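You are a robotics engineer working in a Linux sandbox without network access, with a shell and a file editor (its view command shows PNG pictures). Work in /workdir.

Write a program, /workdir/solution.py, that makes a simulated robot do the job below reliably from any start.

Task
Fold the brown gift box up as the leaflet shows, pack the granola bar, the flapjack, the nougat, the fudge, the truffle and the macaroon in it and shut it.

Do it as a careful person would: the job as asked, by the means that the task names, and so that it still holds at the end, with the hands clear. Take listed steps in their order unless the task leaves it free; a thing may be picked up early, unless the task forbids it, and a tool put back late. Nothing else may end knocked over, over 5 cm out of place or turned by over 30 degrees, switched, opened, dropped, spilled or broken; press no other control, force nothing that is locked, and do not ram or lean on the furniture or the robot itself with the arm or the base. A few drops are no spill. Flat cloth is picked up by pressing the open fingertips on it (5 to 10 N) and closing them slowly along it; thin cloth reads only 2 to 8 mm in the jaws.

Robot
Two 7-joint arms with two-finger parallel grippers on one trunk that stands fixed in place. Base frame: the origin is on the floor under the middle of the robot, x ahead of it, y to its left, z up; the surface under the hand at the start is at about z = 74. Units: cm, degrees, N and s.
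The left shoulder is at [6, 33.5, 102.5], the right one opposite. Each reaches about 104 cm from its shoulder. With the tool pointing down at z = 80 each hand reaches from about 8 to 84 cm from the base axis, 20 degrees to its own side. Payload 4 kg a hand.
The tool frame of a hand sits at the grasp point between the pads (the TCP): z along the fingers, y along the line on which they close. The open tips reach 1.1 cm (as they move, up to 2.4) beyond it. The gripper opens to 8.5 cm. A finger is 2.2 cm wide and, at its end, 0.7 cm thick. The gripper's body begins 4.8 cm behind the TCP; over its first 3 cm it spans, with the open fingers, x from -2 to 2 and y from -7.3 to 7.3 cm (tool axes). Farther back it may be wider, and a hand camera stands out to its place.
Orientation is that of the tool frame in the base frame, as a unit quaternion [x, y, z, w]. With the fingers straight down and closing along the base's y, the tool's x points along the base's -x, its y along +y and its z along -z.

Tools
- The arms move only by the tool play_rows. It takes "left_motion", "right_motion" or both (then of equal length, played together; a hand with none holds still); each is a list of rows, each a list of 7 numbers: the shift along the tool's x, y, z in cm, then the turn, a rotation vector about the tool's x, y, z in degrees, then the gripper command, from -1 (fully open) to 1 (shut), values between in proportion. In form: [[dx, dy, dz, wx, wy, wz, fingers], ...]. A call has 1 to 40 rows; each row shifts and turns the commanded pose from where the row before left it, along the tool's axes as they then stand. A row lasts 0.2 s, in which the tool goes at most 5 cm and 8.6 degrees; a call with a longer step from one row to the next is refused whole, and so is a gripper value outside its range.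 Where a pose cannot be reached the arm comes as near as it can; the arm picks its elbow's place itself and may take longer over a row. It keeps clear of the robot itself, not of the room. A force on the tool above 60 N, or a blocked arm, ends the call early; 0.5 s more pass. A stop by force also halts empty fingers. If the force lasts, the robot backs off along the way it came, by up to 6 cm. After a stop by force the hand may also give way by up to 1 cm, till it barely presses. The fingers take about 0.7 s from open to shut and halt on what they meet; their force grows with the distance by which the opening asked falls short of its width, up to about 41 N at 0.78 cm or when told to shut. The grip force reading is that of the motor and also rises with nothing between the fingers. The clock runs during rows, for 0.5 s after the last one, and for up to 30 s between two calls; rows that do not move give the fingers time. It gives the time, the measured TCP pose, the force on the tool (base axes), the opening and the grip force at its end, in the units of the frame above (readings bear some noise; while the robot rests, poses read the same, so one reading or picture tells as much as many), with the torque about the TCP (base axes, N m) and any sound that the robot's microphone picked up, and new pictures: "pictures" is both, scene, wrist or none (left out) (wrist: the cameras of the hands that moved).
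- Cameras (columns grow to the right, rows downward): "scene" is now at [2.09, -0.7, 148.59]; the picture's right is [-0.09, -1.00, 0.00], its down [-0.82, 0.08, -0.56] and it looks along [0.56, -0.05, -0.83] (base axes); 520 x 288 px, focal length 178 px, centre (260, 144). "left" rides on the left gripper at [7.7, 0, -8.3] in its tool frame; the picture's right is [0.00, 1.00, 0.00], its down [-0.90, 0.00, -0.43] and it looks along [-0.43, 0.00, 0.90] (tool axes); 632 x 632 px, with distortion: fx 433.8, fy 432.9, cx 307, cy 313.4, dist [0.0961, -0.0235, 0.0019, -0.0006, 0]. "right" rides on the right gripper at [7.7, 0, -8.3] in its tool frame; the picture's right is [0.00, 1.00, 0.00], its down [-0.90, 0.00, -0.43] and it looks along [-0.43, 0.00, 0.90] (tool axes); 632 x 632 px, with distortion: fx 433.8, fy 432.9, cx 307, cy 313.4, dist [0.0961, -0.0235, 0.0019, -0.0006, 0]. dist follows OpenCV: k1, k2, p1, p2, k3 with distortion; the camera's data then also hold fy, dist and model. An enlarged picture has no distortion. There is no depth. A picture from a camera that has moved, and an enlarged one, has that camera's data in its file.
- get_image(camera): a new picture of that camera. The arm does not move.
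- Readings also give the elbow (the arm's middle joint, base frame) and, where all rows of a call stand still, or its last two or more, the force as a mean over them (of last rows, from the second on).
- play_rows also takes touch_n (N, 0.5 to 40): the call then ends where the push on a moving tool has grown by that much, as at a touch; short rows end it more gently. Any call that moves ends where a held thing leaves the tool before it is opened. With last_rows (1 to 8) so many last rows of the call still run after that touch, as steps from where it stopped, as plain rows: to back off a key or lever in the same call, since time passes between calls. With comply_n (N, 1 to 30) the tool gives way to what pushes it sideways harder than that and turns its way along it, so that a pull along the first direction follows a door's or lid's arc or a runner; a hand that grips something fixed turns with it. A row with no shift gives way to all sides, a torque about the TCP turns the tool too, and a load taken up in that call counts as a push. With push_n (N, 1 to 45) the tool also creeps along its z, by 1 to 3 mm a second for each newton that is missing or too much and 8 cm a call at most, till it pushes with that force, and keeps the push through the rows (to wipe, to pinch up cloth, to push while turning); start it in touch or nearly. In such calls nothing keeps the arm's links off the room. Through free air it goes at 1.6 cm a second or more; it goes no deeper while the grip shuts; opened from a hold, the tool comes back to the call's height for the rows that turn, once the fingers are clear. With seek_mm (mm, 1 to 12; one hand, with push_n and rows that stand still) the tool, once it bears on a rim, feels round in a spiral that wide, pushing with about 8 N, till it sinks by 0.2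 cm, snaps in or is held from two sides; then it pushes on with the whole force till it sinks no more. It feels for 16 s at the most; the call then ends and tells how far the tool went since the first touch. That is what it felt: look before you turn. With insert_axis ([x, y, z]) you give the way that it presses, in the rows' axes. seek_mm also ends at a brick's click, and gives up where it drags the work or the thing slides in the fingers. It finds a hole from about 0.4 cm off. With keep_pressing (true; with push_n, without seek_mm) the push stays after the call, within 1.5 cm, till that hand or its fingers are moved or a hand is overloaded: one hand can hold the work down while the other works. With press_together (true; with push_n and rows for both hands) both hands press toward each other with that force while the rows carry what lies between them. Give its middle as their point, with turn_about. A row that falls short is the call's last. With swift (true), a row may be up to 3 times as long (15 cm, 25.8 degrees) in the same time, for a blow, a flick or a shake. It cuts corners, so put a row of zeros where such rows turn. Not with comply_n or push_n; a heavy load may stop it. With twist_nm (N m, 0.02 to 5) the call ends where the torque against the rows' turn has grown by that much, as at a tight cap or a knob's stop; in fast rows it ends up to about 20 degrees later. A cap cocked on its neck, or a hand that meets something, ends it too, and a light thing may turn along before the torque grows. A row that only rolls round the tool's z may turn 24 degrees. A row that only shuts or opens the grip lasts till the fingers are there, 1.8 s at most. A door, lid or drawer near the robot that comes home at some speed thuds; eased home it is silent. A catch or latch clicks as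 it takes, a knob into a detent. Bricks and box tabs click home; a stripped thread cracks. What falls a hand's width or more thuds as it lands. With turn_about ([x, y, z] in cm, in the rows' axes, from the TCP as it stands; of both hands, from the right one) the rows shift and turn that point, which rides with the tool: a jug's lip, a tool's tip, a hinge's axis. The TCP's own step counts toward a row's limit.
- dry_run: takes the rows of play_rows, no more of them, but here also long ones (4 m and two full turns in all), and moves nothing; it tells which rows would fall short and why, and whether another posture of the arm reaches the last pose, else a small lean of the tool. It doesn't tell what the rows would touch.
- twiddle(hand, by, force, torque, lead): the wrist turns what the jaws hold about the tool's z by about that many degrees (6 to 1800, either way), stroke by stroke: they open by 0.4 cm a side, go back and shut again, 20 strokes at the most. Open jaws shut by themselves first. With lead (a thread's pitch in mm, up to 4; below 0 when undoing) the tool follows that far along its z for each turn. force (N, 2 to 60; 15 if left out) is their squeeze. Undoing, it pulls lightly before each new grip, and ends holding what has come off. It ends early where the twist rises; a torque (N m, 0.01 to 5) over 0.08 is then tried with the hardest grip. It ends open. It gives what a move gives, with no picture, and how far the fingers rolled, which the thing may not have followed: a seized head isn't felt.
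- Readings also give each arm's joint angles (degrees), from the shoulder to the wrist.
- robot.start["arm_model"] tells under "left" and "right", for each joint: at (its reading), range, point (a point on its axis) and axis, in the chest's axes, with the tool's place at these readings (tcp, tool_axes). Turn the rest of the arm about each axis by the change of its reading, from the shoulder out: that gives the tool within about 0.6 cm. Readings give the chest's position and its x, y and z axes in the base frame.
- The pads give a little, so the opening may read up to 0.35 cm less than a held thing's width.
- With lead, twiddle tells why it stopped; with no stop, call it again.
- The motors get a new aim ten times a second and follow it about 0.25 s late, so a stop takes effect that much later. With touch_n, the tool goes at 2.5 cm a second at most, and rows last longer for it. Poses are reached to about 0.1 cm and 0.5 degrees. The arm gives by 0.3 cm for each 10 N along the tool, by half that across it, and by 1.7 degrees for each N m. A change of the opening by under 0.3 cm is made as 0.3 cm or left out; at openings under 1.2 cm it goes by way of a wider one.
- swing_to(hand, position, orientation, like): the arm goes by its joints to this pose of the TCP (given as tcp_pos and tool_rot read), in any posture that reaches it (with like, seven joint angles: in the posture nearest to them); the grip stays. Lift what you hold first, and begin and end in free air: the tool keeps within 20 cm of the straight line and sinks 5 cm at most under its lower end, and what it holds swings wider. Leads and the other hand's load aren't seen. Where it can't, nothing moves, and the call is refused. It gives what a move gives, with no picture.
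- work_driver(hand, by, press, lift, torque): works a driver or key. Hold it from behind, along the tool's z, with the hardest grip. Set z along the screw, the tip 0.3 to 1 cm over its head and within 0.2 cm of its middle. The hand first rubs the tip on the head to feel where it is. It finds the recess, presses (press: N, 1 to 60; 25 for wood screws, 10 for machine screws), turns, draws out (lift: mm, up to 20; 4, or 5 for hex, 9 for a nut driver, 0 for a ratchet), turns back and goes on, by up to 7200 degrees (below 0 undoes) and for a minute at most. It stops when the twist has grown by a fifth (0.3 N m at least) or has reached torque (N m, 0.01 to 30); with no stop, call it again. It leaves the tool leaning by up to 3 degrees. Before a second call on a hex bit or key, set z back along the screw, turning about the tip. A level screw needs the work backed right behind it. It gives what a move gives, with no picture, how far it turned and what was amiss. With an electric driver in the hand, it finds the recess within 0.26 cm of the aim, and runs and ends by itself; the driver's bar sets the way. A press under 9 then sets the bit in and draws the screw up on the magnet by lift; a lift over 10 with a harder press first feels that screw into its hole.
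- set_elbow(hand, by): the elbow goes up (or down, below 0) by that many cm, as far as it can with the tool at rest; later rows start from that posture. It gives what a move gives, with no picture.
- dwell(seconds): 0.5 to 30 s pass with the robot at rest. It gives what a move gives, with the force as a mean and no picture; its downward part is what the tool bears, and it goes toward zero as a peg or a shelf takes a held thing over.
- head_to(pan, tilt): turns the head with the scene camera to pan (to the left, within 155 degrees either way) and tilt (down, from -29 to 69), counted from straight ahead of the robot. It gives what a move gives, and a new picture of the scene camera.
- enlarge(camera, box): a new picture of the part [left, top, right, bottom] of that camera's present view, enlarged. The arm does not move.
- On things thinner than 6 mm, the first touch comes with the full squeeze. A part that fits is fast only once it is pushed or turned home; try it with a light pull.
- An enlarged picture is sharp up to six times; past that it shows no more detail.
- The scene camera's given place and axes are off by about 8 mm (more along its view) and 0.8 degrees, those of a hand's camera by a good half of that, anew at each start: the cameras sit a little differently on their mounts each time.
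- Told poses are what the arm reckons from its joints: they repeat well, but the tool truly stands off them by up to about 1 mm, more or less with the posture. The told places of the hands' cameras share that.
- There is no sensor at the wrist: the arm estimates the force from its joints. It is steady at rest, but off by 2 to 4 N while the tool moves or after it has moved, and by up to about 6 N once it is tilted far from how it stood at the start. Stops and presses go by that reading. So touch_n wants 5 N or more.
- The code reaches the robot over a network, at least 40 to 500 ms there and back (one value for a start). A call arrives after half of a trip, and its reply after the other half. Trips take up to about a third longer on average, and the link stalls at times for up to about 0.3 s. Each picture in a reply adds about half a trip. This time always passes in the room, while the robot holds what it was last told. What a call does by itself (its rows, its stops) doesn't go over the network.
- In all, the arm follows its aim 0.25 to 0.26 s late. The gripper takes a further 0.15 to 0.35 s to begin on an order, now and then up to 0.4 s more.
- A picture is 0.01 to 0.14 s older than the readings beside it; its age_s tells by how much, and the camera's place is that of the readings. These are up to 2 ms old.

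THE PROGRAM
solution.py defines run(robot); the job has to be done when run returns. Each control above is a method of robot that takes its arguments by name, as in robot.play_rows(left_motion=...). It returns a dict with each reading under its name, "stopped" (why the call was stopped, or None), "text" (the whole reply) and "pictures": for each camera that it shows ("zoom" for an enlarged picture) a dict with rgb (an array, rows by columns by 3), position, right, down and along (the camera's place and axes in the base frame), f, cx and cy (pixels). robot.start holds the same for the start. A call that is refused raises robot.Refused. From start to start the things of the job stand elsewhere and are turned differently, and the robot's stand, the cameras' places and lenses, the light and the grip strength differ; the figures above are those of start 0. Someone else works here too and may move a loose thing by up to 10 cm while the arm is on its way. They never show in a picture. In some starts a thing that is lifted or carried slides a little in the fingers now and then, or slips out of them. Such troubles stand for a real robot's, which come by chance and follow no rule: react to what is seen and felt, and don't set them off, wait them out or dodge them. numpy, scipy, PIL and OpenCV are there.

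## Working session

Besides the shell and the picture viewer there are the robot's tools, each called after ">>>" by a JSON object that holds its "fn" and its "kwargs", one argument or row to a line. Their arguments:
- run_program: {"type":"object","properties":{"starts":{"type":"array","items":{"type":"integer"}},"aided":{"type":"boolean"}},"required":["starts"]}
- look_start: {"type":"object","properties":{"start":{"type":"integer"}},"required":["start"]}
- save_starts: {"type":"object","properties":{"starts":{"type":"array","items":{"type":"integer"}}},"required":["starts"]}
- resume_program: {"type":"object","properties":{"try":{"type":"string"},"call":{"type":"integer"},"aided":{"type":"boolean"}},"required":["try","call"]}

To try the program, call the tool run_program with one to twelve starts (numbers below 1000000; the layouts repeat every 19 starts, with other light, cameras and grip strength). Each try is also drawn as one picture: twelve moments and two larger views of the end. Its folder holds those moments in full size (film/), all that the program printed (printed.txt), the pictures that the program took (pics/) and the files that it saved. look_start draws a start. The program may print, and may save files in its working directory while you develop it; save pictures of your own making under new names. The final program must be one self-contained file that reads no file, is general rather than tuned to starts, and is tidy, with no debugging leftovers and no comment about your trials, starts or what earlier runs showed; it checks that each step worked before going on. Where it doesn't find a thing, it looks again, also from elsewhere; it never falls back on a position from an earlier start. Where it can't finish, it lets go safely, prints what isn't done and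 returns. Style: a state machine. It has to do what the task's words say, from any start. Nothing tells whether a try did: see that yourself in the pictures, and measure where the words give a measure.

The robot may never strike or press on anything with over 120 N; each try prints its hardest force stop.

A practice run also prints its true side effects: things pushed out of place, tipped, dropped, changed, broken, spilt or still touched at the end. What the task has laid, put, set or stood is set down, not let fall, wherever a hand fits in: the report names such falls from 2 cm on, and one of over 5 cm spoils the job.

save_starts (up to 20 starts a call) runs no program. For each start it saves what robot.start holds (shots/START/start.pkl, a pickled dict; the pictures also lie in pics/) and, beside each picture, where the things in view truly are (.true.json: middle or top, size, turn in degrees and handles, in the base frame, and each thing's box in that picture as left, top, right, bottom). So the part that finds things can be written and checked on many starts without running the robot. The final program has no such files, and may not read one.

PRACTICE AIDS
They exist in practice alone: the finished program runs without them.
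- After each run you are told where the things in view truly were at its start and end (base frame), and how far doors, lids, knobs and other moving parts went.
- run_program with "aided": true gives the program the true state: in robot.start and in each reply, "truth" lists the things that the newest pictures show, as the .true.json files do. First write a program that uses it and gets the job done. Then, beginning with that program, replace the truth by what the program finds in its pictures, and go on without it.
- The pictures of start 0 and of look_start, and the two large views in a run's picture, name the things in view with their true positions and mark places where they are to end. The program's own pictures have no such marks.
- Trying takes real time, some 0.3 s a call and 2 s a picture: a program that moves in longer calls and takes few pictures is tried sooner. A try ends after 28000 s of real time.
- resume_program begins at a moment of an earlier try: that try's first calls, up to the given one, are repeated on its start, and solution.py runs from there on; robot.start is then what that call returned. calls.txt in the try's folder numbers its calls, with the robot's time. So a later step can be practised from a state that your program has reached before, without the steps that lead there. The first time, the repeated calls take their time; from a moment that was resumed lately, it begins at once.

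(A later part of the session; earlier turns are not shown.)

```bash
cd /workdir; cat sol/k_job.py sol/i_packing.py
```

```text
# ---------------------------------------------------------------------------------- the job

State = namedtuple("State", "name done work hinges room", defaults=((), ()))

# Where fingers come down beside the card, in the box frame: x from, x to, y from, y to.
BESIDE_SIDE = {"far": (13.5, 17.6, -8, 0), "near": (-17.6, -13.5, -8, 0)}
BESIDE_WING = {"far": (12.2, 16.3, 17.8, 25.8), "near": (-16.3, -12.2, 17.8, 25.8)}
BEFORE_FRONT, BEHIND_LID = (-4.5, 4.5, -26, -8), (-4.5, 4.5, 28, 38)


class Job:
    TRIES = 8

    def __init__(self, robot):
        self.robot = robot
        self.arms = Arms(robot)
        self.scene = Scene(robot, self.arms)
        self.folder = self.packer = None
        self.tries, self.finished, self.refolds = Counter(), Counter(), Counter()
        self.undone = ["folding", "packing", "shutting"]

    def begin(self):
        for hand in HANDS:
            start = self.arms.aim[hand]
            inside = np.clip(start.pos[1], -25, 45)
            with suppress(Setback):
                self.arms.move(hand, [shifted(start, Y * (inside - start.pos[1]))._replace(gap=0.0)])
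            self.arms.swing_home(hand)
        self.scene.find_box()
        self.equip()
        self.scene.survey()

    def equip(self):
        self.folder, self.packer = Folder(self.arms, self.scene), Packer(self.arms, self.scene)

    def states(self):
        """The states in the leaflet's order."""
        folder, scene = self.folder, self.scene

        def stands(least, *names):
            return lambda: all(scene.angles[name] >= least for name in names)

        def crease(name, enough, least, fold, room):
            """A panel that springs back too far is folded again and farther, up to two times."""
            def done():
                return scene.angles[name] >= (enough if self.refolds[name] < 2 else least)

            def work():
                self.refolds[name] += scene.angles[name] > least - 15
                fold(min(self.refolds[name], 2))
            return State(name, done, work, [name], [room])

        def ears(row):
            names = {end: f"{end} {row} ear" for end in ("near", "far")}
            return State(row + " ears", stands(70, *names.values()),
                         lambda: folder.fold_ears(row, [end for end in names if scene.angles[names[end]] < 70]),
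                         list(names.values()))

        return [
            State("cameras", lambda: self.finished["cameras"], self.calibrate),
            *[crease(end + " side", 83, 79, lambda again, end=end: folder.fold_side(end, 3 * again), BESIDE_SIDE[end])
              for end in ENDS],
            ears("back"),
            ears("front"),
            State("front crease", stands(12, "front wall"), folder.lift_front, ["front wall"], [BEFORE_FRONT]),
            State("front wall", stands(80, "front wall"), folder.roll_front, ["front wall", "inner wall", "front wall"],
                  [BEFORE_FRONT]),
            State("tabs", lambda: self.arms.clicks >= 2, folder.latch_front),
            State("back crease", stands(4, "back wall"), lambda: folder.lift_back_wall("far"), ["back wall"],
                  [BESIDE_WING["far"]]),
            State("back wall", stands(22, "back wall"), lambda: folder.raise_back_wall(0.5), ["back wall"], [BEHIND_LID]),
            State("lid laid back", lambda: scene.angles["back wall"] < 20, folder.lay_lid_back, ["back wall"]),
            *[crease(end + " wing", 88, 84, lambda again, end=end: folder.fold_wing(end, 3 * again), BESIDE_WING[end])
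              for end in ENDS],
            crease("flap", 61, 55, lambda again: folder.fold_flap(7 * again), BEHIND_LID),
            State("lid up", stands(28, "back wall"), lambda: folder.raise_back_wall(5), ["back wall"], [BEHIND_LID]),
            *[State(name, lambda name=name: name in scene.packed, lambda name=name: self.packer.pack(name))
              for name in SWEETS],
            State("contents", lambda: self.finished["contents"], self.packer.count_contents),
            State("lid shut", lambda: scene.angles["back wall"] + scene.angles["lid"] > 173, folder.shut,
                  ["back wall", "lid"], [BEFORE_FRONT]),
        ]

    def calibrate(self):
        """Learns how the three cameras sit, from views of the flat blank with the hands turned all ways."""
        scene, folder = self.scene, self.folder
        views = [scene.zoom(scene.box.world(scene.box_points()), 2)]
        for hand, y in ((folder.front, -9), (folder.back, 23)):
            for camera in (Y, X, -Y):
                folder.go(hand, folder.pose((3 * camera[0], y, 13), FULL_GAP, camera))
                self.arms.wait(0.5)
                views.append(scene.hand_view(hand))
            folder.withdraw()
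        box, worst = calibrate(views, scene.box, scene.angles)
        if worst > 0.25:
            for camera in scene.cameras.values():
                camera.mount = np.zeros(6)
            raise Setback("the cameras' views of the blank do not agree")
        scene.box = box

    def awkwardness(self, box, rooms, later=()):
        """What speaks against a place of the box for work that needs room now, and other room later."""
        scene = self.scene
        x, y, yaw = box.place
        cost = 0.02 * abs(y + 6 * box.side) + 0.03 * (x - scene.near_edge) + 0.05 * abs(yaw) + max(0, abs(yaw) - 8)
        cost += max(0, scene.right_edge + (33 if box.side > 0 else 50) - y)
        for hand, spot in ((self.folder.front, (16, -4, 3)), (self.folder.front, (4, 3, 12)), (self.folder.back, (10, 3, 9))):
            cost += max(0, np.linalg.norm(wrist_of(box.pose(spot)) - SHOULDER[hand]) - WRIST_REACH + 2)
        things = box.local(np.vstack([scene.leaflet[::14], *scene.clutter]))[::3, :2]
        points = scene.box_points()
        outline = np.column_stack([points.min(axis=0), points.max(axis=0)])[:2].ravel()
        for weight, areas in ((0.5, [outline]), (4, rooms), (0.7, later)):
            for x0, x1, y0, y1 in areas:
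                inside = np.minimum(things - (x0, y0), (x1, y1) - things).min(axis=1)
                overhang = scene.near_edge - 1.8 - box.world([(x0, y0, 0), (x0, y1, 0)])[:, 0].min()
                cost += weight * (max([0, *(inside + 0.5)]) + max(0, overhang))
        return cost

    def better_place(self, rooms, later):
        """A place to which the box should be slid before the work goes on, or None."""
        box = self.scene.box
        now = self.awkwardness(box, rooms)
        if now < 1.5:
            return None
        places = [Frame(self.scene.near_edge + x, y, 0, box.side) for x in sweep(14, 20, 0.5) for y in sweep(-20, 24, 2)]
        best = min(places, key=lambda place: 0.03 * np.linalg.norm(place.origin - box.origin)
                   + sum(self.awkwardness(place.moved((by, 0, 0)), rooms, later) for by in (-0.5, 0.5)))
        return best if now > self.awkwardness(best, rooms) + 0.8 else None

    def attempt(self, state):
        """Runs a state's work once, then withdraws and looks at what came of it."""
        self.tries[state.name] += 1
        try:
            state.work()
            self.finished[state.name] += 1
        except Setback as setback:
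            print(f"{state.name}: {setback}")
        self.folder.withdraw()
        # A tray that was tipped by holding its lid down drops back.
        if self.scene.angles["base"]:
            self.scene.angles.update({"base": 0.0, "back wall": 5.0})
        self.scene.survey(state.hinges)

    def step_through(self, states):
        """Runs the first state that is not done, till all are or one has used up its tries."""
        passed = set()
        while True:
            pending = [state for state in states if state.name not in passed or state.name in self.scene.unpacked()]
            self.undone = [state.name for state in pending]
            if not pending:
                return
            state = pending[0]
            if state.done():
                passed.add(state.name)
                continue
            if self.tries[state.name] >= self.TRIES:
                raise Setback(f"{state.name} does not succeed")
            later = {room for other in pending for room in other.room}
            making_room = "room for " + state.name
            place = not self.scene.packed and self.tries[making_room] < self.TRIES and self.better_place(state.room, later)
            self.attempt(State(making_room, None, lambda: self.folder.slide(place)) if place else state)

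    def run(self):
        try:
            self.begin()
            self.step_through(self.states())
            print("The box is folded, packed and shut.")
        except Setback as setback:
            print(f"Stopping, since {setback}. Not done: {', '.join(self.undone)}.")


def run(robot):
    Job(robot).run()
# ---------------------------------------------------------------------------------- packing

class Grip(namedtuple("Grip", "hand width camera lean spare")):
    """A way to hold a sweet, with the camera's side in the sweet's frame and the jaws' spare opening."""

    def pose(self, place, floor=0.0):
        along = leaning(self.camera, self.lean)
        tip = Z * (floor + 1.1 + 0.012 * abs(self.lean)) + 0.65 * along
        return place.pose(tip, self.width - 0.3, self.camera, along)

    def opened(self, place, floor=0.0):
        return self.pose(place, floor)._replace(gap=min(self.width + self.spare, FULL_GAP))


def grips_for(sweet):
    turns = range(0, 360, 30 if sweet.cupped else 90)
    return [Grip(hand, sweet.size[turn % 180 == 0] - 0.1 * sweet.cupped, heading(turn), lean, spare)
            for hand, turn, lean, spare in product(HANDS, turns, (0, -10, 10, -20, 20, -32, 32), (2.4, 1.3))]


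class Packer(Worker):
    """The moves that take the sweets into the box, in a grip too light to dent them."""

    MOST_STRAIN = 3.5
    # Spots in the box frame that the head camera sees badly or not at all.
    BLIND_SPOTS = ((0, 0), (17, 18), (17, -4), (4, 36), (4, -22))

    def obstacles(self, name):
        """Points on everything that the hand and this sweet have to keep clear of."""
        scene = self.scene
        wall = TABLE.world([(x, scene.right_edge, z) for x in range(30, 90, 3) for z in range(1, 40, 3)])
        points = np.vstack([scene.box.world(scene.box_points()), scene.leaflet + Z, wall, *scene.bodies(name)])
        return points[points[:, 2] > TABLE_HEIGHT + CARD]

    @staticmethod
    def strain(hand, pose, tree):
        """What speaks against a pose: the reach, the wrist's roll, the other arm, and things in the way."""
        reach = np.linalg.norm(wrist_of(pose) - SHOULDER[hand])
        roll = abs(lean_and_roll(hand, pose)[1] - azimuth(pose.pos - SHOULDER[hand]))
        crossing = -pose.pos[1] * np.sign(SHOULDER[hand][1])
        balls = hand_balls(pose)
        clearance = np.min(tree.query(balls[:, :3])[0] - balls[:, 3])
        return (0.01 * reach + 2 * max(0, reach - WRIST_REACH + 1) + 0.003 * roll + 0.08 * max(0, roll - 110)
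                + 0.2 * max(0, crossing - 12) + 0.3 * max(0, 1 - clearance) + 5 * max(0, -clearance))

    def choose(self, name, spots, floor):
        """The easiest grip for taking a sweet to one of the spots in the box frame, and that spot; or None."""
        tree = cKDTree(self.obstacles(name))
        plans = [(self.MOST_STRAIN, None)]
        for grip in grips_for(SWEETS[name]):
            cost = 0.02 * abs(grip.lean) + 0.3 * (2.4 - grip.spare)
            cost += self.strain(grip.hand, grip.opened(self.scene.sweets[name]), tree)
            for spot in spots if cost < self.MOST_STRAIN - 0.5 else ():
                release = grip._replace(spare=0.8).opened(self.scene.box.at(*spot), floor)
                plans.append((cost + self.strain(grip.hand, release, tree), (grip, spot)))
        return min(plans, key=lambda plan: plan[0])[1]

    def free_spots(self, name, spots, margin):
        """Those of the spots in the box frame at which the sweet would touch nothing."""
        points = self.obstacles(name)
        tree, body = cKDTree(points[points[:, 2] < TABLE_HEIGHT + WALL, :2]), body_of(SWEETS[name])
        return [spot for spot in spots if tree.query(self.scene.box.at(*spot).world(body)[:, :2])[0].min() > margin]

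    def plan_packing(self, name):
        """A grip, and the free spot nearest to the sweet's slot at which it can be set down; or None."""
        sweet = SWEETS[name]
        shifts = sorted(product(sweep(-10, 10, 0.5), sweep(-10, 10, 0.5), [0]), key=np.linalg.norm)
        spots = self.free_spots(name, [spot for spot in np.add(sweet.slot, shifts) if np.abs(spot[:2]).max() < 5.5], 0.45)
        for spot in spots[:3] + spots[3::6]:
            plan = self.choose(name, [spot + (0, 0, turn) for turn in like_turns(sweet)], CARD)
            if plan:
                return plan
        return None

    def look_down(self, point):
        """The view of the nearer hand from above a point of the table."""
        hand = next((hand for hand in HANDS if self.arms.aim[hand] is not Arms.HOME[hand]), HANDS[int(point[1] < -5)])
        pose = TABLE.pose((min(point[0] - 4.5, 66), point[1], 16), FULL_GAP)
        self.go(hand, raised(pose, self.clear_height(hand, pose)))
        return self.scene.hand_view(hand)

    def search(self, name):
        """Looks for a sweet with the head, then with the hands' cameras."""
        scene = self.scene
        points = scene.find_sweets(scene.unpacked()) + [scene.box.world((x, y, 0)) for x, y in self.BLIND_SPOTS]
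        while name not in scene.sweets:
            if not points:
                raise Setback("it is nowhere to be seen")
            point = np.clip(points.pop(0), (30, scene.right_edge + 16, 0), (90, 60, TABLE_HEIGHT))
            scene.find_stray(self.look_down(point), name, point)
            self.withdraw()

    def pack(self, name):
        scene = self.scene
        self.search(name)
        plan = self.plan_packing(name)
        if not plan:
            return self.make_way(name)
        self.transfer(name, *plan, CARD)
        scene.packed[name] = plan[1]
        scene.check_packed(self.look_down(scene.box.origin))

    def make_way(self, name):
        """Moves a sweet that cannot be packed as it lies, or else a neighbour of it, to a handy place."""
        places = self.scene.sweets
        handy = sorted(product(range(3, 28, 4), range(-26, 12, 4), [90]), key=lambda spot: np.hypot(*spot[:2]))
        for other in sorted(places, key=lambda other: np.linalg.norm(places[other].origin - places[name].origin)):
            spots = self.free_spots(other, [spot for spot in handy if np.abs(spot[:2]).max() > 12], 4)[:4]
            plan = self.choose(other, [np.add(spot, (0, 0, turn)) for spot in spots for turn in range(0, 360, 90)], 0)
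            if plan:
                return self.transfer(other, *plan, 0)
        raise Setback("there is no room for the fingers")

    def count_contents(self):
        """Takes those sweets off the list that do not show in the box but do on the table."""
        scene = self.scene
        missing = scene.check_packed(self.look_down(scene.box.origin))
        self.withdraw()
        scene.find_sweets(missing)
        for name in scene.sweets:
            del scene.packed[name]
        if scene.sweets:
            raise Setback("a sweet is no longer in the box")

    def transfer(self, name, grip, spot, floor):
        """Takes a sweet to a spot in the box frame, or else back to where it lay."""
        arms, hand = self.arms, grip.hand
        self.pick_up(name, grip)
        origin = arms.aim[hand]

        def goal():
            return grip.pose(self.scene.box.at(*spot), floor)._replace(gap=origin.gap)

        try:
            self.carry(name, hand, goal())
            self.scene.confirm()
            if arms.feel_down(hand, goal(), carrying=True) > 1.4:
                raise Setback("something is in the way")
            if not arms.holds(hand):
                raise Setback("it slipped out of the fingers")
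        except Setback:
            if arms.holds(hand):
                arms.move(hand, arms.route(hand, raised(origin, 6), self.clear_height(hand, origin)), step=2)
                arms.feel_down(hand, origin)
            raise
        finally:
            arms.set_gap(hand, grip.width + 0.8)
            arms.move(hand, [raised(arms.aim[hand], 3), raised(arms.aim[hand], 12)], step=1.5)

    def pick_up(self, name, grip):
        arms, scene, hand, sweet = self.arms, self.scene, grip.hand, SWEETS[name]
        planned = scene.sweets[name]
        self.go(hand, raised(grip.opened(planned), 3.4))
        arms.wait(0.5)
        view = scene.hand_view(hand)
        place, score = fit_sweet(view, sweet, scene.things_in(view), planned, 2)
        turn = min((wrap(place.yaw + by - planned.yaw) for by in like_turns(sweet)), key=abs)
        if score < 0.4 or abs(turn) > 15 or np.linalg.norm(place.origin - planned.origin) > 1.2:
            raise Setback("it has been moved")
        grasp = grip.opened(Frame(*place.origin[:2], planned.yaw + turn))
        if arms.feel_down(hand, grasp) > 0.6:
            raise Setback("a finger came down on something")
        with suppress(Setback):
            for squeeze in (0.3, 0.62):
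                arms.set_gap(hand, grip.width - squeeze)
                if arms.holds(hand):
                    return
        arms.set_gap(hand, grasp.gap)
        raise Setback("the fingers closed on nothing")

    def carry(self, name, hand, end):
        """Takes the sweet past the lid to above a pose, never higher than it and the hand need to be."""
        box, start = self.scene.box, self.arms.aim[hand]
        x, y, z = box.local(start.pos)
        gate = end._replace(pos=box.world((min(x, 15), np.clip(y, -14, 2), z)))
        poses = [start, *in_steps(start, [*glide(hand, start, gate), end], 1.5)]
        points = self.obstacles(name)
        radius = np.hypot(*SWEETS[name].size[:2]) / 2 + 1
        lifts = []
        for pose in poses:
            balls = np.vstack([hand_balls(pose), (*tip_of(pose) + Z * (radius - 0.8), radius)])
            below = np.linalg.norm(points[:, None, :2] - balls[:, :2], axis=2) < balls[:, 3]
            lifts.append(max(1.2, np.max(below * (points[:, None, 2] + balls[:, 3] - balls[:, 2] + 0.8))))
        path = [shifted(pose, Z * lift) for pose, lift in zip(poses, ndimage.maximum_filter1d(lifts, 3))]
        self.arms.move(hand, path, step=2, carrying=True)
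```

```bash
cd /workdir; cat sol/h_folding.py
```

```text
# ---------------------------------------------------------------------------------- folding

class Worker:
    """Takes the hands to and from their work, over whatever stands of the box."""

    def __init__(self, arms, scene):
        self.arms, self.scene = arms, scene

    def clear_height(self, hand, goal):
        """A height of the tips at which the hand passes over the box on its way."""
        way = np.linspace(tip_of(self.arms.aim[hand]), tip_of(goal), 20)[:, :2]
        points = self.scene.box_points()
        near = cKDTree(way).query(self.scene.box.world(points)[:, :2])[0] < 8
        return max([WALL, *points[near, 2]]) + 2.5

    def go(self, hand, goal):
        self.arms.move(hand, self.arms.route(hand, goal, self.clear_height(hand, goal)))

    def withdraw(self):
        """Takes the hands home together, or one by one and higher up if they are stopped on the way."""
        try:
            self.arms.go_home({hand: self.clear_height(hand, Arms.HOME[hand]) for hand in HANDS})
        except Setback:
            for hand in sorted(HANDS, key=lambda hand: -height_of(self.arms.aim[hand])):
                with suppress(Setback):
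                    self.arms.move(hand, [raised(self.arms.aim[hand], 28)])
                self.arms.swing_home(hand)


class Folder(Worker):
    """The moves that fold and shut the box. One hand works from its front, the other from the lid's side."""

    def __init__(self, arms, scene):
        super().__init__(arms, scene)
        self.front, self.back = ("right", "left")[::scene.box.side]
        self.slips = 0

    def pose(self, *args, **kwargs):
        return self.scene.box.pose(*args, **kwargs)

    def lag(self, hand):
        return self.arms.lag(hand) @ self.scene.box.axes

    def own_side(self, hand):
        return Y if hand == self.back else -Y

    def approach(self, hand, goal):
        """Goes to just above a pose, makes sure of the box, and lowers the hand onto the pose."""
        height = self.clear_height(hand, goal())
        self.go(hand, raised(goal(), height))
        self.scene.confirm()
        self.arms.move(hand, [goal()], step=3)

    def hold(self, hand, x, y, lean, depth, over=0.0):
        """Presses the card onto the table with shut fingers; the arm's give sets the force."""
        along = leaning(self.own_side(hand), lean)
        self.approach(hand, lambda: self.pose((x, y, over + 1.6), along=along))
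        self.arms.move(hand, [self.pose((x, y, 1.6), along=along)], step=1.5)
        self.arms.move(hand, [self.pose((x, y, CARD + PAD_THICKNESS * cos_sin(lean)[1] - depth), along=along)], step=0.5)
        if self.lag(hand)[2] < depth / 2:
            raise Setback("the holding hand found nothing to press on")

    def slide(self, goal):
        """Drags the box one stroke toward a place. The card follows the fingers only in part, and
        turns only while it slides, so the fingers describe loops where the way is short."""
        box = self.scene.box
        hand = "left" if box.origin[1] + 5 * box.side > 0 else "right"
        spot, gap = (Y, 4.5) if self.scene.angles["far side"] else (5 * Y, 7)
        spin = np.clip(1.5 * (goal.yaw - box.yaw), -36, 36)
        shift = 1.25 * (goal.world(spot) - box.world(spot))
        shift *= min(1, 1.7 * gap / max(np.linalg.norm(shift), 1e-6))
        loops = max(0, round((abs(spin) / 2.5 - np.linalg.norm(shift)) / 8))
        self.approach(hand, lambda: self.pose(spot + 1.5 * Z, gap))
        start = self.pose(spot - 0.15 * Z, gap)
        self.arms.move(hand, [start], step=0.4, rest=1)
        self.arms.move(hand, [Pose(start.pos + t * shift + 1.8 * box.side * (Y - heading(90 + 360 * loops * t)),
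                                   rotation(Z * t * spin) @ start.rot, gap) for t in np.linspace(0, 1, 14 + 8 * loops)], rest=1)

    def straddle(self, first, second, out, camera):
        """The open hand with the narrow sides of its two finger tips at two points, from outside."""
        across = unit(second - first)
        along = unit(across * across[2] - Z)
        normal = np.cross(across, along)
        normal *= np.sign(normal @ out)
        return self.pose((first + second) / 2 + PAD_HALF_WIDTH * normal, 4.0, normal * np.sign(normal @ camera), along)

    def pry(self, hand, edge, out, camera, press, lift, ahead):
        """Gets a finger under an edge that lies on the table: one finger pushes against the edge and
        lifts it by friction while the other slips in. Gives the place of the edge's foot as felt."""
        def at(out1, up1, out2, up2):
            return self.straddle(edge + out1 * out + up1 * Z + 2.65 * ahead, edge + out2 * out + up2 * Z - 2.65 * ahead,
                                 out, camera)

        self.approach(hand, lambda: at(0.8, 1.2, 1.4, 1.2))
        self.arms.move(hand, [at(0.8, -0.2, 1.4, -0.2), at(-0.45, -0.2, 0.15, -0.2)], step=0.4, rest=1)
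        lag = self.lag(hand)
        if lag[2] > 0.6:
            raise Setback("the fingers did not get down to the table")
        edge = edge + (lag @ out - 0.38) * out + (lag[2] - 0.2) * Z
        press += (0, 0.12, -0.1, 0.22)[self.slips % 4]
        inward = -press - 0.07
        self.arms.move(hand, [at(-press, -0.1, 0.6 - press, -0.1), at(inward, lift, inward + 0.6, 0.15),
                              at(inward, lift, inward, 0.15), at(inward + 0.52, lift, inward - 0.08, 0.15),
                              at(inward + 0.52, 0.15, inward - 0.08, 0.15)], step=0.2, rest=1)
        if self.lag(hand) @ out < 0.2:
            self.slips += 1
            raise Setback("the edge slipped off the fingers")
        self.slips = 0
        return edge

    def bend(self, hand, name, hinge, length, camera, degrees, seconds):
        """Turns a panel up about its hinge and over, and holds it there so that the crease sets."""
        out = PANELS[name].out
        ahead, bite = np.cross(out, Z), 0.225 * length

        def at(radius, height):
            point = hinge + radius * out + height * Z
            return self.straddle(point + 2.65 * ahead, point - 2.65 * ahead, out, camera)

        def arc(angle):
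            c, s = cos_sin(angle)
            if angle < 55:
                return at(length * c - np.interp(angle, [25, 50], [0.7, 0.3]), length * s - 0.7)
            if angle < 90:
                return at(length * c + CARD / 2 * s, CARD / 2 + length * s - bite)
            return at((length - bite) * c + CARD / 2 * s, CARD / 2 * (1 - c) + (length - bite) * s)

        if self.scene.angles[name] < 14:
            hinge = self.pry(hand, hinge + length * out, out, camera, 2.72 / length, 0.8, ahead) - length * out
        else:
            self.approach(hand, lambda: at(length + 0.8, 0.4))
        self.arms.move(hand, [arc(angle) for angle in (16, 20, 25, 30, 36, 43, 50, *sweep(60, degrees, 8.5))])
        self.arms.wait(seconds)
        self.scene.angles[name] = 0.6 * (degrees - 10)
        self.arms.move(hand, [arc(angle) for angle in sweep(degrees, 60, 17)] + [at(2.6, length + 1)])

    def fold_side(self, end, extra):
        self.hold(self.back, 0, 0.5, 45, 1.4)
        self.bend(self.front, end + " side", np.array([8.65 * ENDS[end], -4, 0]), WALL, X, 160 + extra, 7)
        self.scene.angles.update({f"{end} {row} ear": -17.0 for row in ("front", "back")})

    def fold_ears(self, row, ends):
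        hand, holder = (self.front, self.back) if row == "front" else (self.back, self.front)
        own = self.own_side(hand)

        def behind(side, angle):
            c, s = cos_sin(angle)
            along, back = own * c - side * X * s, side * X * c + own * s
            stand_off = CARD / 2 + PAD_HALF_WIDTH * abs(back[0]) + PAD_THICKNESS * abs(back[1])
            return self.pose(8.8 * side * X + 7.83 * own + 3.7 * along + stand_off * back + 1.8 * Z)

        self.hold(holder, 0, -0.5 * own[1], 45, 1.4)
        for end in ends:
            self.approach(hand, lambda: behind(ENDS[end], -45))
            self.arms.move(hand, [behind(ENDS[end], angle) for angle in sweep(-35, 152, 12)])
            self.arms.wait(5)
            self.scene.angles[f"{end} {row} ear"] = 88.0
            self.arms.move(hand, [behind(ENDS[end], angle) for angle in sweep(152, 58, 24)])

    def lift_front(self):
        """Breaks in the front wall's crease, so that the wall stays clear of the table."""
        length = 10.15
        self.hold(self.back, 0, 3.5, 45, 1.7)
        edge = self.pry(self.front, -(8.15 + length) * Y, -Y, Y, 0.5, 1.1, -X)

        def arc(angle, off):
            c, s = cos_sin(angle)
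            point = edge + (length * (1 - c) - off) * Y + (length * s - 0.9) * Z
            return self.straddle(point - 2.65 * X, point + 2.65 * X, -Y, Y)

        self.arms.move(self.front, [arc(a, -np.interp(a, [25, 50], [0.5, 0.3])) for a in sweep(8, 56, 3.2)], rest=5)
        self.scene.angles["front wall"] = 22.0
        self.arms.move(self.front, [arc(48, 0), arc(40, 0), arc(30, 0.3), arc(20, 1), arc(20, 2.5)], step=1.5)

    def at_front(self, *points, lean=0.0):
        """Poses of the shut hand at distances before the box's middle and at heights."""
        return [self.pose((0, -y, z), along=leaning(Y, lean)) for y, z in points]

    def roll_front(self):
        """Stands the front wall up, rolls it over the ears, and pushes the inner wall home and down."""
        arms, front, back, path = self.arms, self.front, self.back, self.at_front
        self.hold(back, 0, 5, 45, 1.7)
        if self.scene.angles["inner wall"] > 25:
            return self.claw_front()
        self.approach(front, lambda: self.pose((0, -21.5, 1.5)))
        arms.move(front, path(*[(9.55 + 10.15 * c, 10.15 * s - 1.6) for c, s in map(cos_sin, sweep(20, 90, 7))]), step=1.5)
        self.scene.angles.update({"front wall": 52.0, "wall top": 35.0, "inner wall": 55.0})
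        # Levered over the ears by its free edge, the inner wall bends enough for its tabs to clear the base.
        arms.move(front, path((7.5, 8.3), (6.3, 7.5), (5, 6.9), (3.6, 6.3), (2.8, 5.5), (2.9, 4.1)), step=0.6, rest=8)
        for ease in (0, 0.25, 0.5):
            arms.move(front, path((3.3 + ease, 4.9 + ease), (3.9 + ease, 4.8 + ease), (4, 3.8), (4.2, 2.9)), step=0.25)
            if self.lag(front)[2] < 0.6:
                break
        else:
            raise Setback("the inner wall stays on the ears")
        arms.move(front, path((4.7, 2.2), (5.5, 2), (6.6, 2), lean=8), step=0.2)
        holding = arms.aim[back]
        bracing = shifted(holding, self.scene.box.axes @ Y * 0.8)
        # A finger that rises as it pushes frees tabs that have caught on the base.
        for y, z in ((7.7, 2), (8, 2.6), (8.3, 3)):
            arms.play({front: path((y, z), lean=8), back: [bracing]}, step=0.15, rest=4)
            arms.move(front, path((7.6, 1.6), (7.6, -0.2), lean=4), step=0.15, rest=8)
            if arms.clicks:
                self.scene.angles.update(ROLLED)
                break
        arms.play({front: path((5.4, 1.3), (4.2, 2.2), (4.2, 8), lean=4), back: [holding]}, step=0.5)

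    def claw_front(self):
        """Closes a wall that has sprung back half rolled: one finger stands it up, the other curls it
        in, and the second hand presses on its top."""
        def jaws(outer, inner):
            outer, inner = (np.array([4, -y, z]) for y, z in (outer, inner))
            return self.pose((outer + inner) / 2, np.linalg.norm(inner - outer), X, np.cross(inner - outer, X))

        def thumb(*points):
            return [self.pose(point, along=leaning(Y, 45)) for point in points]

        arms, front, back = self.arms, self.front, self.back
        self.approach(front, lambda: jaws((13.5, 3.8), (7.2, 9.2)))
        arms.move(front, [jaws((8.5, 3.8), (2.6, 8.6))], step=0.5)
        curl = ((3.8, 3.9, 7.4), (3.6, 3.8, 6.2), (3.3, 3.8, 5), (3, 4.1, 4), (2.7, 4.7, 3.1), (2.4, 5.5, 2.4))
        arms.move(front, [jaws((8.5, height), inner) for height, *inner in curl], step=0.25, rest=4)
        arms.move(front, [jaws((8.4, 2), (y, 2)) for y in sweep(5.5, 7, 0.4)] + [jaws((8.25, 1), (7.4, 1))], rest=8)
        holding = arms.aim[back]
        arms.move(back, thumb((0, 5, 8), (-4.5, 2, 8), (-4.5, -7.7, 7)), step=2)
        arms.move(back, thumb((-4.5, -7.7, 3.6)), step=0.25, rest=8)
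        arms.move(back, [*thumb((-4.5, -7.7, 8), (-4.5, 2, 8), (0, 5, 8), (0, 5, 1.5)), holding], step=1.5)
        if arms.clicks:
            self.scene.angles.update(ROLLED)
        arms.move(front, [jaws((11, 2), (5, 2)), jaws((12.5, 3), (4.4, 5)), jaws((13.5, 3.8), (7.2, 9.2))], step=0.7)

    def latch_front(self):
        """Presses on the front wall's top till its tabs click into their slots."""
        self.scene.angles.update(ROLLED)
        self.approach(self.front, lambda: self.pose((0, -7.3, 6)))
        self.arms.move(self.front, self.at_front((7.3, 4.1)), step=0.25)
        self.arms.wait(4)

    def lift_back_wall(self, end):
        """Breaks in the back wall's crease by lifting a wing's edge close to it, which spares the lid's."""
        out, radius = ENDS[end] * X, 10.5
        self.hold(self.front, -2 * ENDS[end], 1.5, 0, 2.0)
        edge = self.pry(self.back, 12.2 * out + 21.6 * Y, out, X, 0.42, 1.6, Y)

        def arc(angle, off):
            c, s = cos_sin(angle)
            point = edge + (off - 0.57 - 0.006 * min(angle, 25)) * out + radius * (c - 1) * Y + (radius * s - 0.75) * Z
            return self.straddle(point + 2.65 * Y + 0.7 * out, point - 2.65 * Y, out, X)

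        self.arms.move(self.back, [arc(angle, 0) for angle in sweep(7, 47, 4)], rest=10)
        self.scene.angles["back wall"] = 10.0
        self.arms.move(self.back, [arc(37, 0), arc(27, 0), arc(15, 0), arc(15, 2)])

    def on_lid(self, wall, lid, distance, lean=0.0, gap=0.0):
        """The hand with a finger on the lid's outside, at a distance from the lid's hinge."""
        (wall_c, wall_s), (c, s), (lean_c, lean_s) = cos_sin(wall), cos_sin(wall + lid), cos_sin(lean)
        stand_off = gap / 2 + np.interp(wall + lid + lean, [90, 135], [1.25, PAD_THICKNESS])
        y = 8.15 + 4.8 * wall_c + distance * c + CARD / 2 * s + stand_off * lean_c
        z = CARD / 2 * (1 - c) + 4.8 * wall_s + distance * s - stand_off * lean_s
        return self.pose((0, y, z), gap, X, leaning(Y, lean))

    def raise_back_wall(self, seconds):
        """Stands the back wall upright by the lid's far end and holds it there."""
        length = 20.26 if self.scene.angles["flap"] > 45 else 24.1

        def arc(angle, off):
            c, s = cos_sin(angle)
            return self.pose((0, 8.15 + PAD_HALF_WIDTH + length * c + off, max(0.3, length * s - 2)), camera=Y)

        self.hold(self.front, 0, -3.5, 0, 1.3)
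        self.approach(self.back, lambda: arc(0, 3.3))
        self.arms.move(self.back, [arc(0, -0.3)], step=0.5)
        self.arms.move(self.back, [arc(angle, -np.interp(angle, [20, 45], [0.3, 0])) for angle in sweep(6, 90, 3.4)])
        self.arms.wait(seconds)
        self.scene.angles["back wall"] = 38.0
        self.arms.move(self.back, [arc(angle, (90 - angle) / 25) for angle in sweep(85, 25, 6)] + [arc(25, 6)])

    def lay_lid_back(self):
        """Lays the lid on the table again, where its wings and flap can be creased."""
        self.hold(self.front, 0, -3.5, 0, 1.3)
        c, s = cos_sin(self.scene.angles["back wall"])
        self.approach(self.back, lambda: self.pose((0, 8.15 + 18 * c, 18 * s + 3)))
        self.arms.move(self.back, [self.pose((0, 8.15 + 18 * c, 0.2))], step=0.8)
        self.arms.wait(8)
        self.scene.angles["back wall"] = 9.0

    def hold_lid(self):
        over = 10.25 * np.tan(np.radians(self.scene.angles["back wall"]))
        self.hold(self.front, 0, 18.4, 45, 1.6, over)
        self.scene.angles.update({"back wall": 0.5, "base": 1.0})

    def fold_wing(self, end, extra):
        self.hold_lid()
        self.bend(self.back, end + " wing", np.array([8.2 * ENDS[end], 21.9, 0]), 4.0, X, 162 + extra, 6)

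    def fold_flap(self, extra):
        self.hold_lid()
        self.bend(self.back, "flap", 28.26 * Y, 4.0, Y, 118 + extra, 6)

    def shut(self):
        """One open hand pushes the lid over; the other backs the box, then tucks the flap in."""
        def fence(y, z, lean=10):
            c, s = cos_sin(lean)
            return self.pose((0, y - 5.5 * c, z - 5.5 * s), FULL_GAP, X, leaning(-Y, lean))

        def span(lid, distance, lean, wall=90):
            return self.on_lid(wall, lid, distance, lean, 8.0)

        arms, front, back = self.arms, self.front, self.back
        start = max(self.scene.angles["back wall"] - 20, 5)
        self.approach(back, lambda: span(0, 16.5, 0, start))
        self.approach(front, lambda: fence(-9, 2.2))
        arms.move(front, [fence(-8.3, 2.2)])
        arms.move(back, [span(0, 13.5, 0, wall) for wall in sweep(start, 90, 7)])
        arms.move(back, [span(20, 12, 12), span(35, 10.5, 22), span(48, 9, 27), span(57, 8.1, 27)], step=0.6)
        arms.wait(3)
        arms.move(front, [fence(-11.5, 3), fence(-11.5, 7.2)], step=1)
        arms.move(back, [span(64, 8.1, 27), span(71.5, 8.1, 27)], step=0.5, rest=1)
        arms.move(front, [fence(-8.3, 7.1), fence(-7.4, 6.5), fence(-6.4, 6.3)], step=0.5, rest=1)
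        arms.play({back: [span(81, 8, 27)], front: [fence(-6.9, 5.6)]}, step=0.3, rest=1)
        arms.move(front, [fence(-14, 7, 0)])
        self.scene.angles.update({"back wall": 88.0, "lid": 90.0, "flap": 85.0})
        arms.move(back, [span(86, 8, 22), span(90.5, 8, 18)], step=0.3)
        arms.wait(8)
        arms.move(back, [span(75, 7.5, 15)], step=0.5)
```

```bash
cd /workdir; cat sol/a_geometry.py sol/b_arms.py sol/c_blank.py
```

```text
"""Folds the gift box as its leaflet shows, packs the six sweets and shuts it.

The job is a state machine: every round looks at the table, picks the first state whose work is
not done yet and runs it. Lengths are in cm, angles in degrees, forces in N.
"""
import re
from collections import Counter, namedtuple
from contextlib import suppress
from itertools import product

import cv2
import numpy as np
from scipy import ndimage
from scipy.optimize import least_squares
from scipy.spatial import cKDTree
from scipy.spatial.transform import Rotation

X, Y, Z = np.eye(3)
HANDS = ("left", "right")
TABLE_HEIGHT = 74.0


class Setback(Exception):
    """A state cannot go on as planned: the hands withdraw and the table is looked at again."""


# ---------------------------------------------------------------------------------- geometry

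def unit(v):
    v = np.asarray(v, float)
    return v / np.linalg.norm(v, axis=-1, keepdims=True)


def cos_sin(degrees):
    return np.cos(np.radians(degrees)), np.sin(np.radians(degrees))


def wrap(degrees):
    return (degrees + 180.0) % 360.0 - 180.0


def azimuth(v):
    return np.degrees(np.arctan2(v[1], v[0]))


def heading(degrees):
    return np.array([*cos_sin(degrees), 0.0])


def rotation(vector):
    return Rotation.from_rotvec(vector, degrees=True).as_matrix()


def rotation_vector(matrix):
    return Rotation.from_matrix(matrix).as_rotvec(degrees=True)


def sweep(first, last, step):
    """Evenly spaced values from first to last, at most step apart."""
    return np.linspace(first, last, int(np.ceil(abs(last - first) / step)) + 1)


class Frame:
    """A level frame on the table top; side = -1 mirrors its y axis."""

    def __init__(self, x=0.0, y=0.0, yaw=0.0, side=1):
        self.place, self.side = np.array([x, y, yaw], float), side
        self.origin, self.yaw = np.array([x, y, TABLE_HEIGHT]), yaw
        self.axes = np.column_stack([heading(yaw), side * heading(yaw + 90), Z])

    def moved(self, by):
        return Frame(*(self.place + by), self.side)

    def at(self, x, y, turn):
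        """The frame that stands at a place given in this one."""
        return Frame(*self.world((x, y, 0))[:2], self.yaw + turn)

    def spot_of(self, other):
        return np.array([*self.local(other.origin)[:2], other.yaw - self.yaw])

    def world(self, points):
        return self.origin + np.asarray(points, float) @ self.axes.T

    def local(self, points):
        return (np.asarray(points, float) - self.origin) @ self.axes

    def pose(self, tip, gap=0.0, camera=X, along=-Z):
        """The hand with the point between its tips at tip and its camera on the given side."""
        z = unit(self.axes @ along)
        y = unit(np.cross(z, self.axes @ camera))
        return Pose(self.world(tip) - z * tip_length(gap), np.column_stack([np.cross(y, z), y, z]), gap)


TABLE = Frame()


# ---------------------------------------------------------------------------------- the arms

Pose = namedtuple("Pose", "pos rot gap")
FULL_GAP = 8.5
PAD_HALF_WIDTH, PAD_THICKNESS = 1.1, 0.65
SHOULDER = {"left": np.array([6.0, 33.5, 102.5]), "right": np.array([6.0, -33.5, 102.5])}
HAND_LENGTH, WRIST_REACH = 30.95, 71.0


def tip_length(gap):
    """How far the finger tips reach beyond the TCP at an opening."""
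    return float(np.interp(gap, [1, 2.5, 4, 5, 6, 7, 8, 8.5], [2.4, 2.35, 2.2, 2.05, 1.87, 1.62, 1.29, 1.1]))


def tip_of(pose):
    return pose.pos + pose.rot[:, 2] * tip_length(pose.gap)


def wrist_of(pose):
    return pose.pos - pose.rot[:, 2] * HAND_LENGTH


def shifted(pose, by):
    return pose._replace(pos=pose.pos + by)


def height_of(pose):
    return tip_of(pose)[2] - TABLE_HEIGHT


def raised(pose, height):
    """The pose with its tips at least that high over the table."""
    return shifted(pose, Z * max(0.0, height - height_of(pose)))


def leaning(toward, degrees):
    """Direction of the fingers of a hand whose wrist leans that far toward a level direction."""
    c, s = cos_sin(degrees)
    return -c * Z - s * unit(toward)


def hand_balls(pose):
    """Balls (x, y, z, radius) that together hold the fingers, the gripper and its camera."""
    half = pose.gap / 2
    finger = [(half + 0.6, 0.9, 1.0), (half + 0.8, 2.8, 1.2), (half + 1.6, 5.6, 1.7), (4 + 0.3 * half, 8.6, 2.2)]
    balls = np.array([(0, side * y, -back, radius) for y, back, radius in finger for side in (-1, 1)]
                     + [(-1, 0, -13, 4.5), (8.3, 0, -12.6, 3.2), (1, 0, -19, 6), (0, 0, -26, 5), (0, 0, -33, 5.5)])
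    return np.c_[tip_of(pose) + balls[:, :3] @ pose.rot.T, balls[:, 3]]


def lean_and_roll(hand, pose):
    """Splits an orientation into a lean and the camera's bearing, counted away from the shoulder."""
    z = pose.rot[:, 2]
    axis = np.cross(-Z, z)
    lean = axis / max(np.linalg.norm(axis), 1e-9) * np.degrees(np.arccos(np.clip(-z[2], -1, 1)))
    outward = azimuth(pose.pos - SHOULDER[hand])
    return lean, outward + wrap(azimuth(rotation(-lean) @ pose.rot[:, 0]) - outward)


def glide(hand, start, end):
    """Poses from start to end that roll the way the wrist's range allows."""
    (lean0, roll0), (lean1, roll1) = lean_and_roll(hand, start), lean_and_roll(hand, end)
    poses = []
    for t in np.linspace(0, 1, 2 + int(abs(roll1 - roll0) // 60))[1:]:
        camera = heading(roll0 + t * (roll1 - roll0))
        upright = np.column_stack([camera, np.cross(-Z, camera), -Z])
        rot = rotation(lean0 + t * (lean1 - lean0)) @ upright
        poses.append(Pose(start.pos + t * (end.pos - start.pos), rot, end.gap))
    return poses


def in_steps(start, path, step):
    """The path cut into steps that fit into one row each."""
    poses = []
    for end in path:
        spin = rotation_vector(start.rot.T @ end.rot)
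        count = int(max(1, np.ceil(np.linalg.norm(end.pos - start.pos) / step), np.ceil(np.linalg.norm(spin) / 8.4)))
        for t in np.arange(1, count + 1) / count:
            poses.append(Pose(start.pos + t * (end.pos - start.pos), start.rot @ rotation(spin * t), end.gap))
        start = end
    return poses


def row_between(old, new):
    grip = np.clip(1 - 2 * new.gap / FULL_GAP, -1, 1)
    return [float(v) for v in (*(old.rot.T @ (new.pos - old.pos)), *rotation_vector(old.rot.T @ new.rot), grip)]


class Arms:
    """Plays paths of poses on the robot and keeps the commanded poses and the last readings."""

    # Out of the head camera's way, with the elbows turned in, away from anything beside the robot.
    HOME = {"left": TABLE.pose((45, 38, 24)), "right": TABLE.pose((45, -31, 24))}
    POSTURE = {"left": [15, 14, 29, 99, -8, 68, 14], "right": [50, 20, 62, 100, -18, 71, 16]}

    def __init__(self, robot):
        self.robot, self.reading = robot, robot.start
        self.aim = {hand: self.measured(hand) for hand in HANDS}
        self.clicks = 0

    def measured(self, hand):
        rot = Rotation.from_quat(self.reading[hand + "_tool_rot"]).as_matrix()
        gap = float(np.clip(self.reading[hand + "_opening"], 0, FULL_GAP))
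        return Pose(np.array(self.reading[hand + "_tcp_pos"], float), rot, gap)

    def lag(self, hand):
        """How far the hand is held back from its aim."""
        return self.measured(hand).pos - self.aim[hand].pos

    def holds(self, hand):
        """Whether something keeps the fingers from the opening asked."""
        return self.measured(hand).gap > self.aim[hand].gap and self.reading[hand + "_finger_force"] > 1

    def balls(self, hand):
        """Balls that hold the hand and its forearm."""
        pose = self.measured(hand)
        forearm = np.linspace(wrist_of(pose), self.reading[hand + "_elbow"], 9)
        return np.vstack([hand_balls(pose), np.c_[forearm, np.full(9, 5.0)]])

    def play(self, paths, step=4.5, rest=0, carrying=False, **stops):
        """Moves the hands together along their paths and rests for some rows at the end."""
        poses = {hand: in_steps(self.aim[hand], path, step) + path[-1:] * rest for hand, path in paths.items()}
        count = min(40, max(map(len, poses.values())))
        sent = {hand: [self.aim[hand], *(path + path[-1:] * count)[:count]] for hand, path in poses.items()}
        motions = {hand + "_motion": list(map(row_between, path, path[1:])) for hand, path in sent.items()}
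        self._call(self.robot.play_rows, **motions, **stops)
        self.aim.update({hand: path[-1] for hand, path in sent.items()})

        stop = self.reading["stopped"] or ""
        slack = [hand for hand in HANDS if f"({hand} hand)" in stop or self._fell_short(hand)]
        for hand in slack:
            poses.setdefault(hand, [self.aim[hand]])
            self.aim[hand] = self.measured(hand)._replace(gap=self.aim[hand].gap)
        if "left the tool" in stop:
            if carrying and not all(map(self.holds, paths)):
                raise Setback("it slipped out of the fingers")
            # Card that springs off a finger ends a call too; the path simply goes on.
            row = re.search(r"row (\d+)", stop)
            count = max(1, int(row[1])) if row else count
        elif "as much as was asked" in stop:
            return
        elif stop or slack:
            raise Setback(stop or f"the {slack[0]} hand cannot get there")

        ahead = {hand: path[count:] or path[-1:] for hand, path in poses.items() if path[count:] or hand in slack}
        if ahead:
            self.play(ahead, 4.9, carrying=carrying, **stops)

    def move(self, hand, path, **options):
        self.play({hand: path}, **options)

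    def feel_down(self, hand, goal, **options):
        """Lowers the hand onto a pose, or till it touches something. Gives how far it stayed above."""
        self.move(hand, [raised(goal, height_of(self.aim[hand])), goal], step=0.45, touch_n=8, **options)
        return self.measured(hand).pos[2] - goal.pos[2]

    def set_gap(self, hand, gap):
        self.move(hand, [self.aim[hand]._replace(gap=min(gap, FULL_GAP))], rest=2)

    def route(self, hand, goal, height):
        """A path up to a height of the tips, over to above the goal and down onto it."""
        up = raised(self.aim[hand], height)
        return [up, *glide(hand, up, raised(goal, height)), goal]

    def go_home(self, heights):
        away = [hand for hand in heights if self.aim[hand] is not self.HOME[hand]]
        if away:
            self.play({hand: self.route(hand, self.HOME[hand], heights[hand]) for hand in away})
        for hand in away:
            drift = np.subtract(self.reading[hand + "_joint angles"], self.POSTURE[hand])
            if np.abs(drift).max() > 12 or np.linalg.norm(self.lag(hand)) > 0.2:
                self.swing_home(hand)
            self.aim[hand] = self.HOME[hand]

    def swing_home(self, hand):
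        home = self.HOME[hand]
        self._call(self.robot.swing_to, hand=hand, position=home.pos.tolist(), like=self.POSTURE[hand],
                   orientation=Rotation.from_matrix(home.rot).as_quat().tolist())
        if self.reading["stopped"]:
            self.aim[hand] = self.measured(hand)
            raise Setback(self.reading["stopped"])
        self.aim[hand] = home._replace(gap=self.aim[hand].gap)

    def wait(self, seconds):
        self._call(self.robot.dwell, seconds=seconds)

    def _call(self, control, **arguments):
        try:
            self.reading = control(**arguments)
        except self.robot.Refused as refusal:
            raise Setback(f"the move was refused ({refusal})") from refusal
        self.clicks += sum(line.count("click") for line in self.reading["text"].splitlines() if line.startswith("heard"))

    def _fell_short(self, hand):
        """Whether the robot has given up the aim, rather than being held back from it by a load."""
        twist = np.linalg.norm(rotation_vector(self.aim[hand].rot.T @ self.measured(hand).rot))
        load = np.linalg.norm(self.reading[hand + "_wrist_force"])
        return (hand + " hand out of reach" in self.reading["text"]
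                or np.linalg.norm(self.lag(hand)) > 0.5 + 0.09 * load or twist > 1.5 + 0.2 * load)


# ---------------------------------------------------------------------------------- the box
# Box frame: the origin lies under the middle of the base, x points away from the robot and y
# toward the lid. A panel turns up about a line through its hinge point, square to "out".

Panel = namedtuple("Panel", "parent hinge out corners")
Slab = namedtuple("Slab", "rot shift")
CARD = 0.3
WALL = 4.85
ENDS = {"far": 1, "near": -1}
ROLLED = {"front wall": 89.5, "wall top": 81.0, "inner wall": 98.0}


def cut_blank():
    def panel(parent, hinge, out, corners):
        return Panel(parent, np.array([*hinge, CARD / 2]), out, np.array([(*c, CARD / 2) for c in corners]))

    def strip(parent, y0, half0, y1, half1):
        return panel(parent, (0, y0), np.sign(y1 - y0) * Y, [(half0, y0), (half1, y1), (-half1, y1), (-half0, y0)])

    panels = {
        "base": strip(None, 8.15, 8.65, -8.15, 8.65),
        "front wall": strip("base", -8.15, 8.8, -12.95, 8.8),
        "wall top": strip("front wall", -12.95, 8.4, -13.65, 8.4),
        "inner wall": strip("wall top", -13.65, 8.35, -18.35, 8.1),
        "back wall": strip(None, 8.15, 8.65, 12.95, 8.65),
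        "lid": strip("back wall", 12.95, 8.2, 28.26, 8.2),
        "flap": strip("lid", 28.26, 7.7, 32.25, 6.6),
    }
    side = [(8.65, -7.83), (13.5, -7.83), (13.5, 7.83), (8.65, 7.83)]
    wing = [(8.2, 13.4), (9.65, 13.85), (10.7, 14.8), (12.2, 17.8), (12.2, 26.0), (8.2, 27.6)]
    for end, sx in ENDS.items():
        panels[end + " side"] = panel("base", (8.65 * sx, 0), sx * X, np.multiply(side, (sx, 1)))
        panels[end + " wing"] = panel("lid", (8.2 * sx, 21.9), sx * X, np.multiply(wing, (sx, 1)))
        for row, sy, tip in (("front", -1, 13.85), ("back", 1, 13.33)):
            ear = [(8.95, 7.83), (13.33, 7.83), (13.33, tip - 1.9), (12.33, tip), (8.95, tip)]
            panels[f"{end} {row} ear"] = panel(end + " side", (11.1 * sx, 7.83 * sy), sy * Y, np.multiply(ear, (sx, sy)))
    return panels


PANELS = cut_blank()


def rim_of(panel):
    """Points round a panel, the outward direction at each, and whether the card is cut there."""
    points, outward = [], []
    for a, b in zip(panel.corners, np.roll(panel.corners, -1, axis=0)):
        out = unit(np.cross(b - a, Z))
        count = round(np.linalg.norm(b - a) / 0.6)
        points += [a + (b - a) * (i + 0.5) / count for i in range(count)]
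        outward += [out * np.sign(out @ (a - panel.corners.mean(axis=0)))] * count
    outlines = [np.float32(other.corners[:, :2]) for other in PANELS.values()]
    cut = [all(cv2.pointPolygonTest(outline, (p + 0.05 * out)[:2], False) < 0 for outline in outlines)
           for p, out in zip(points, outward)]
    return np.array(points), np.array(outward), np.array(cut)


RIMS = {name: rim_of(panel) for name, panel in PANELS.items()}


def fold_up(angles):
    """How each panel has moved from the flat blank at these hinge angles."""
    slabs = {}
    for name, panel in PANELS.items():
        parent = slabs.get(panel.parent, Slab(np.eye(3), np.zeros(3)))
        rot = parent.rot @ rotation(np.array([panel.out[1], -panel.out[0], 0]) * angles[name])
        slabs[name] = Slab(rot, parent.shift + (parent.rot - rot) @ panel.hinge)
    return slabs


def carried(slab, points):
    return points @ slab.rot.T + slab.shift


def solids_of(slabs):
    """The corners of every panel, with the card's thickness."""
    return [carried(slab, np.vstack([PANELS[name].corners + Z * z for z in (-CARD / 2, CARD / 2)]))
            for name, slab in slabs.items()]
```

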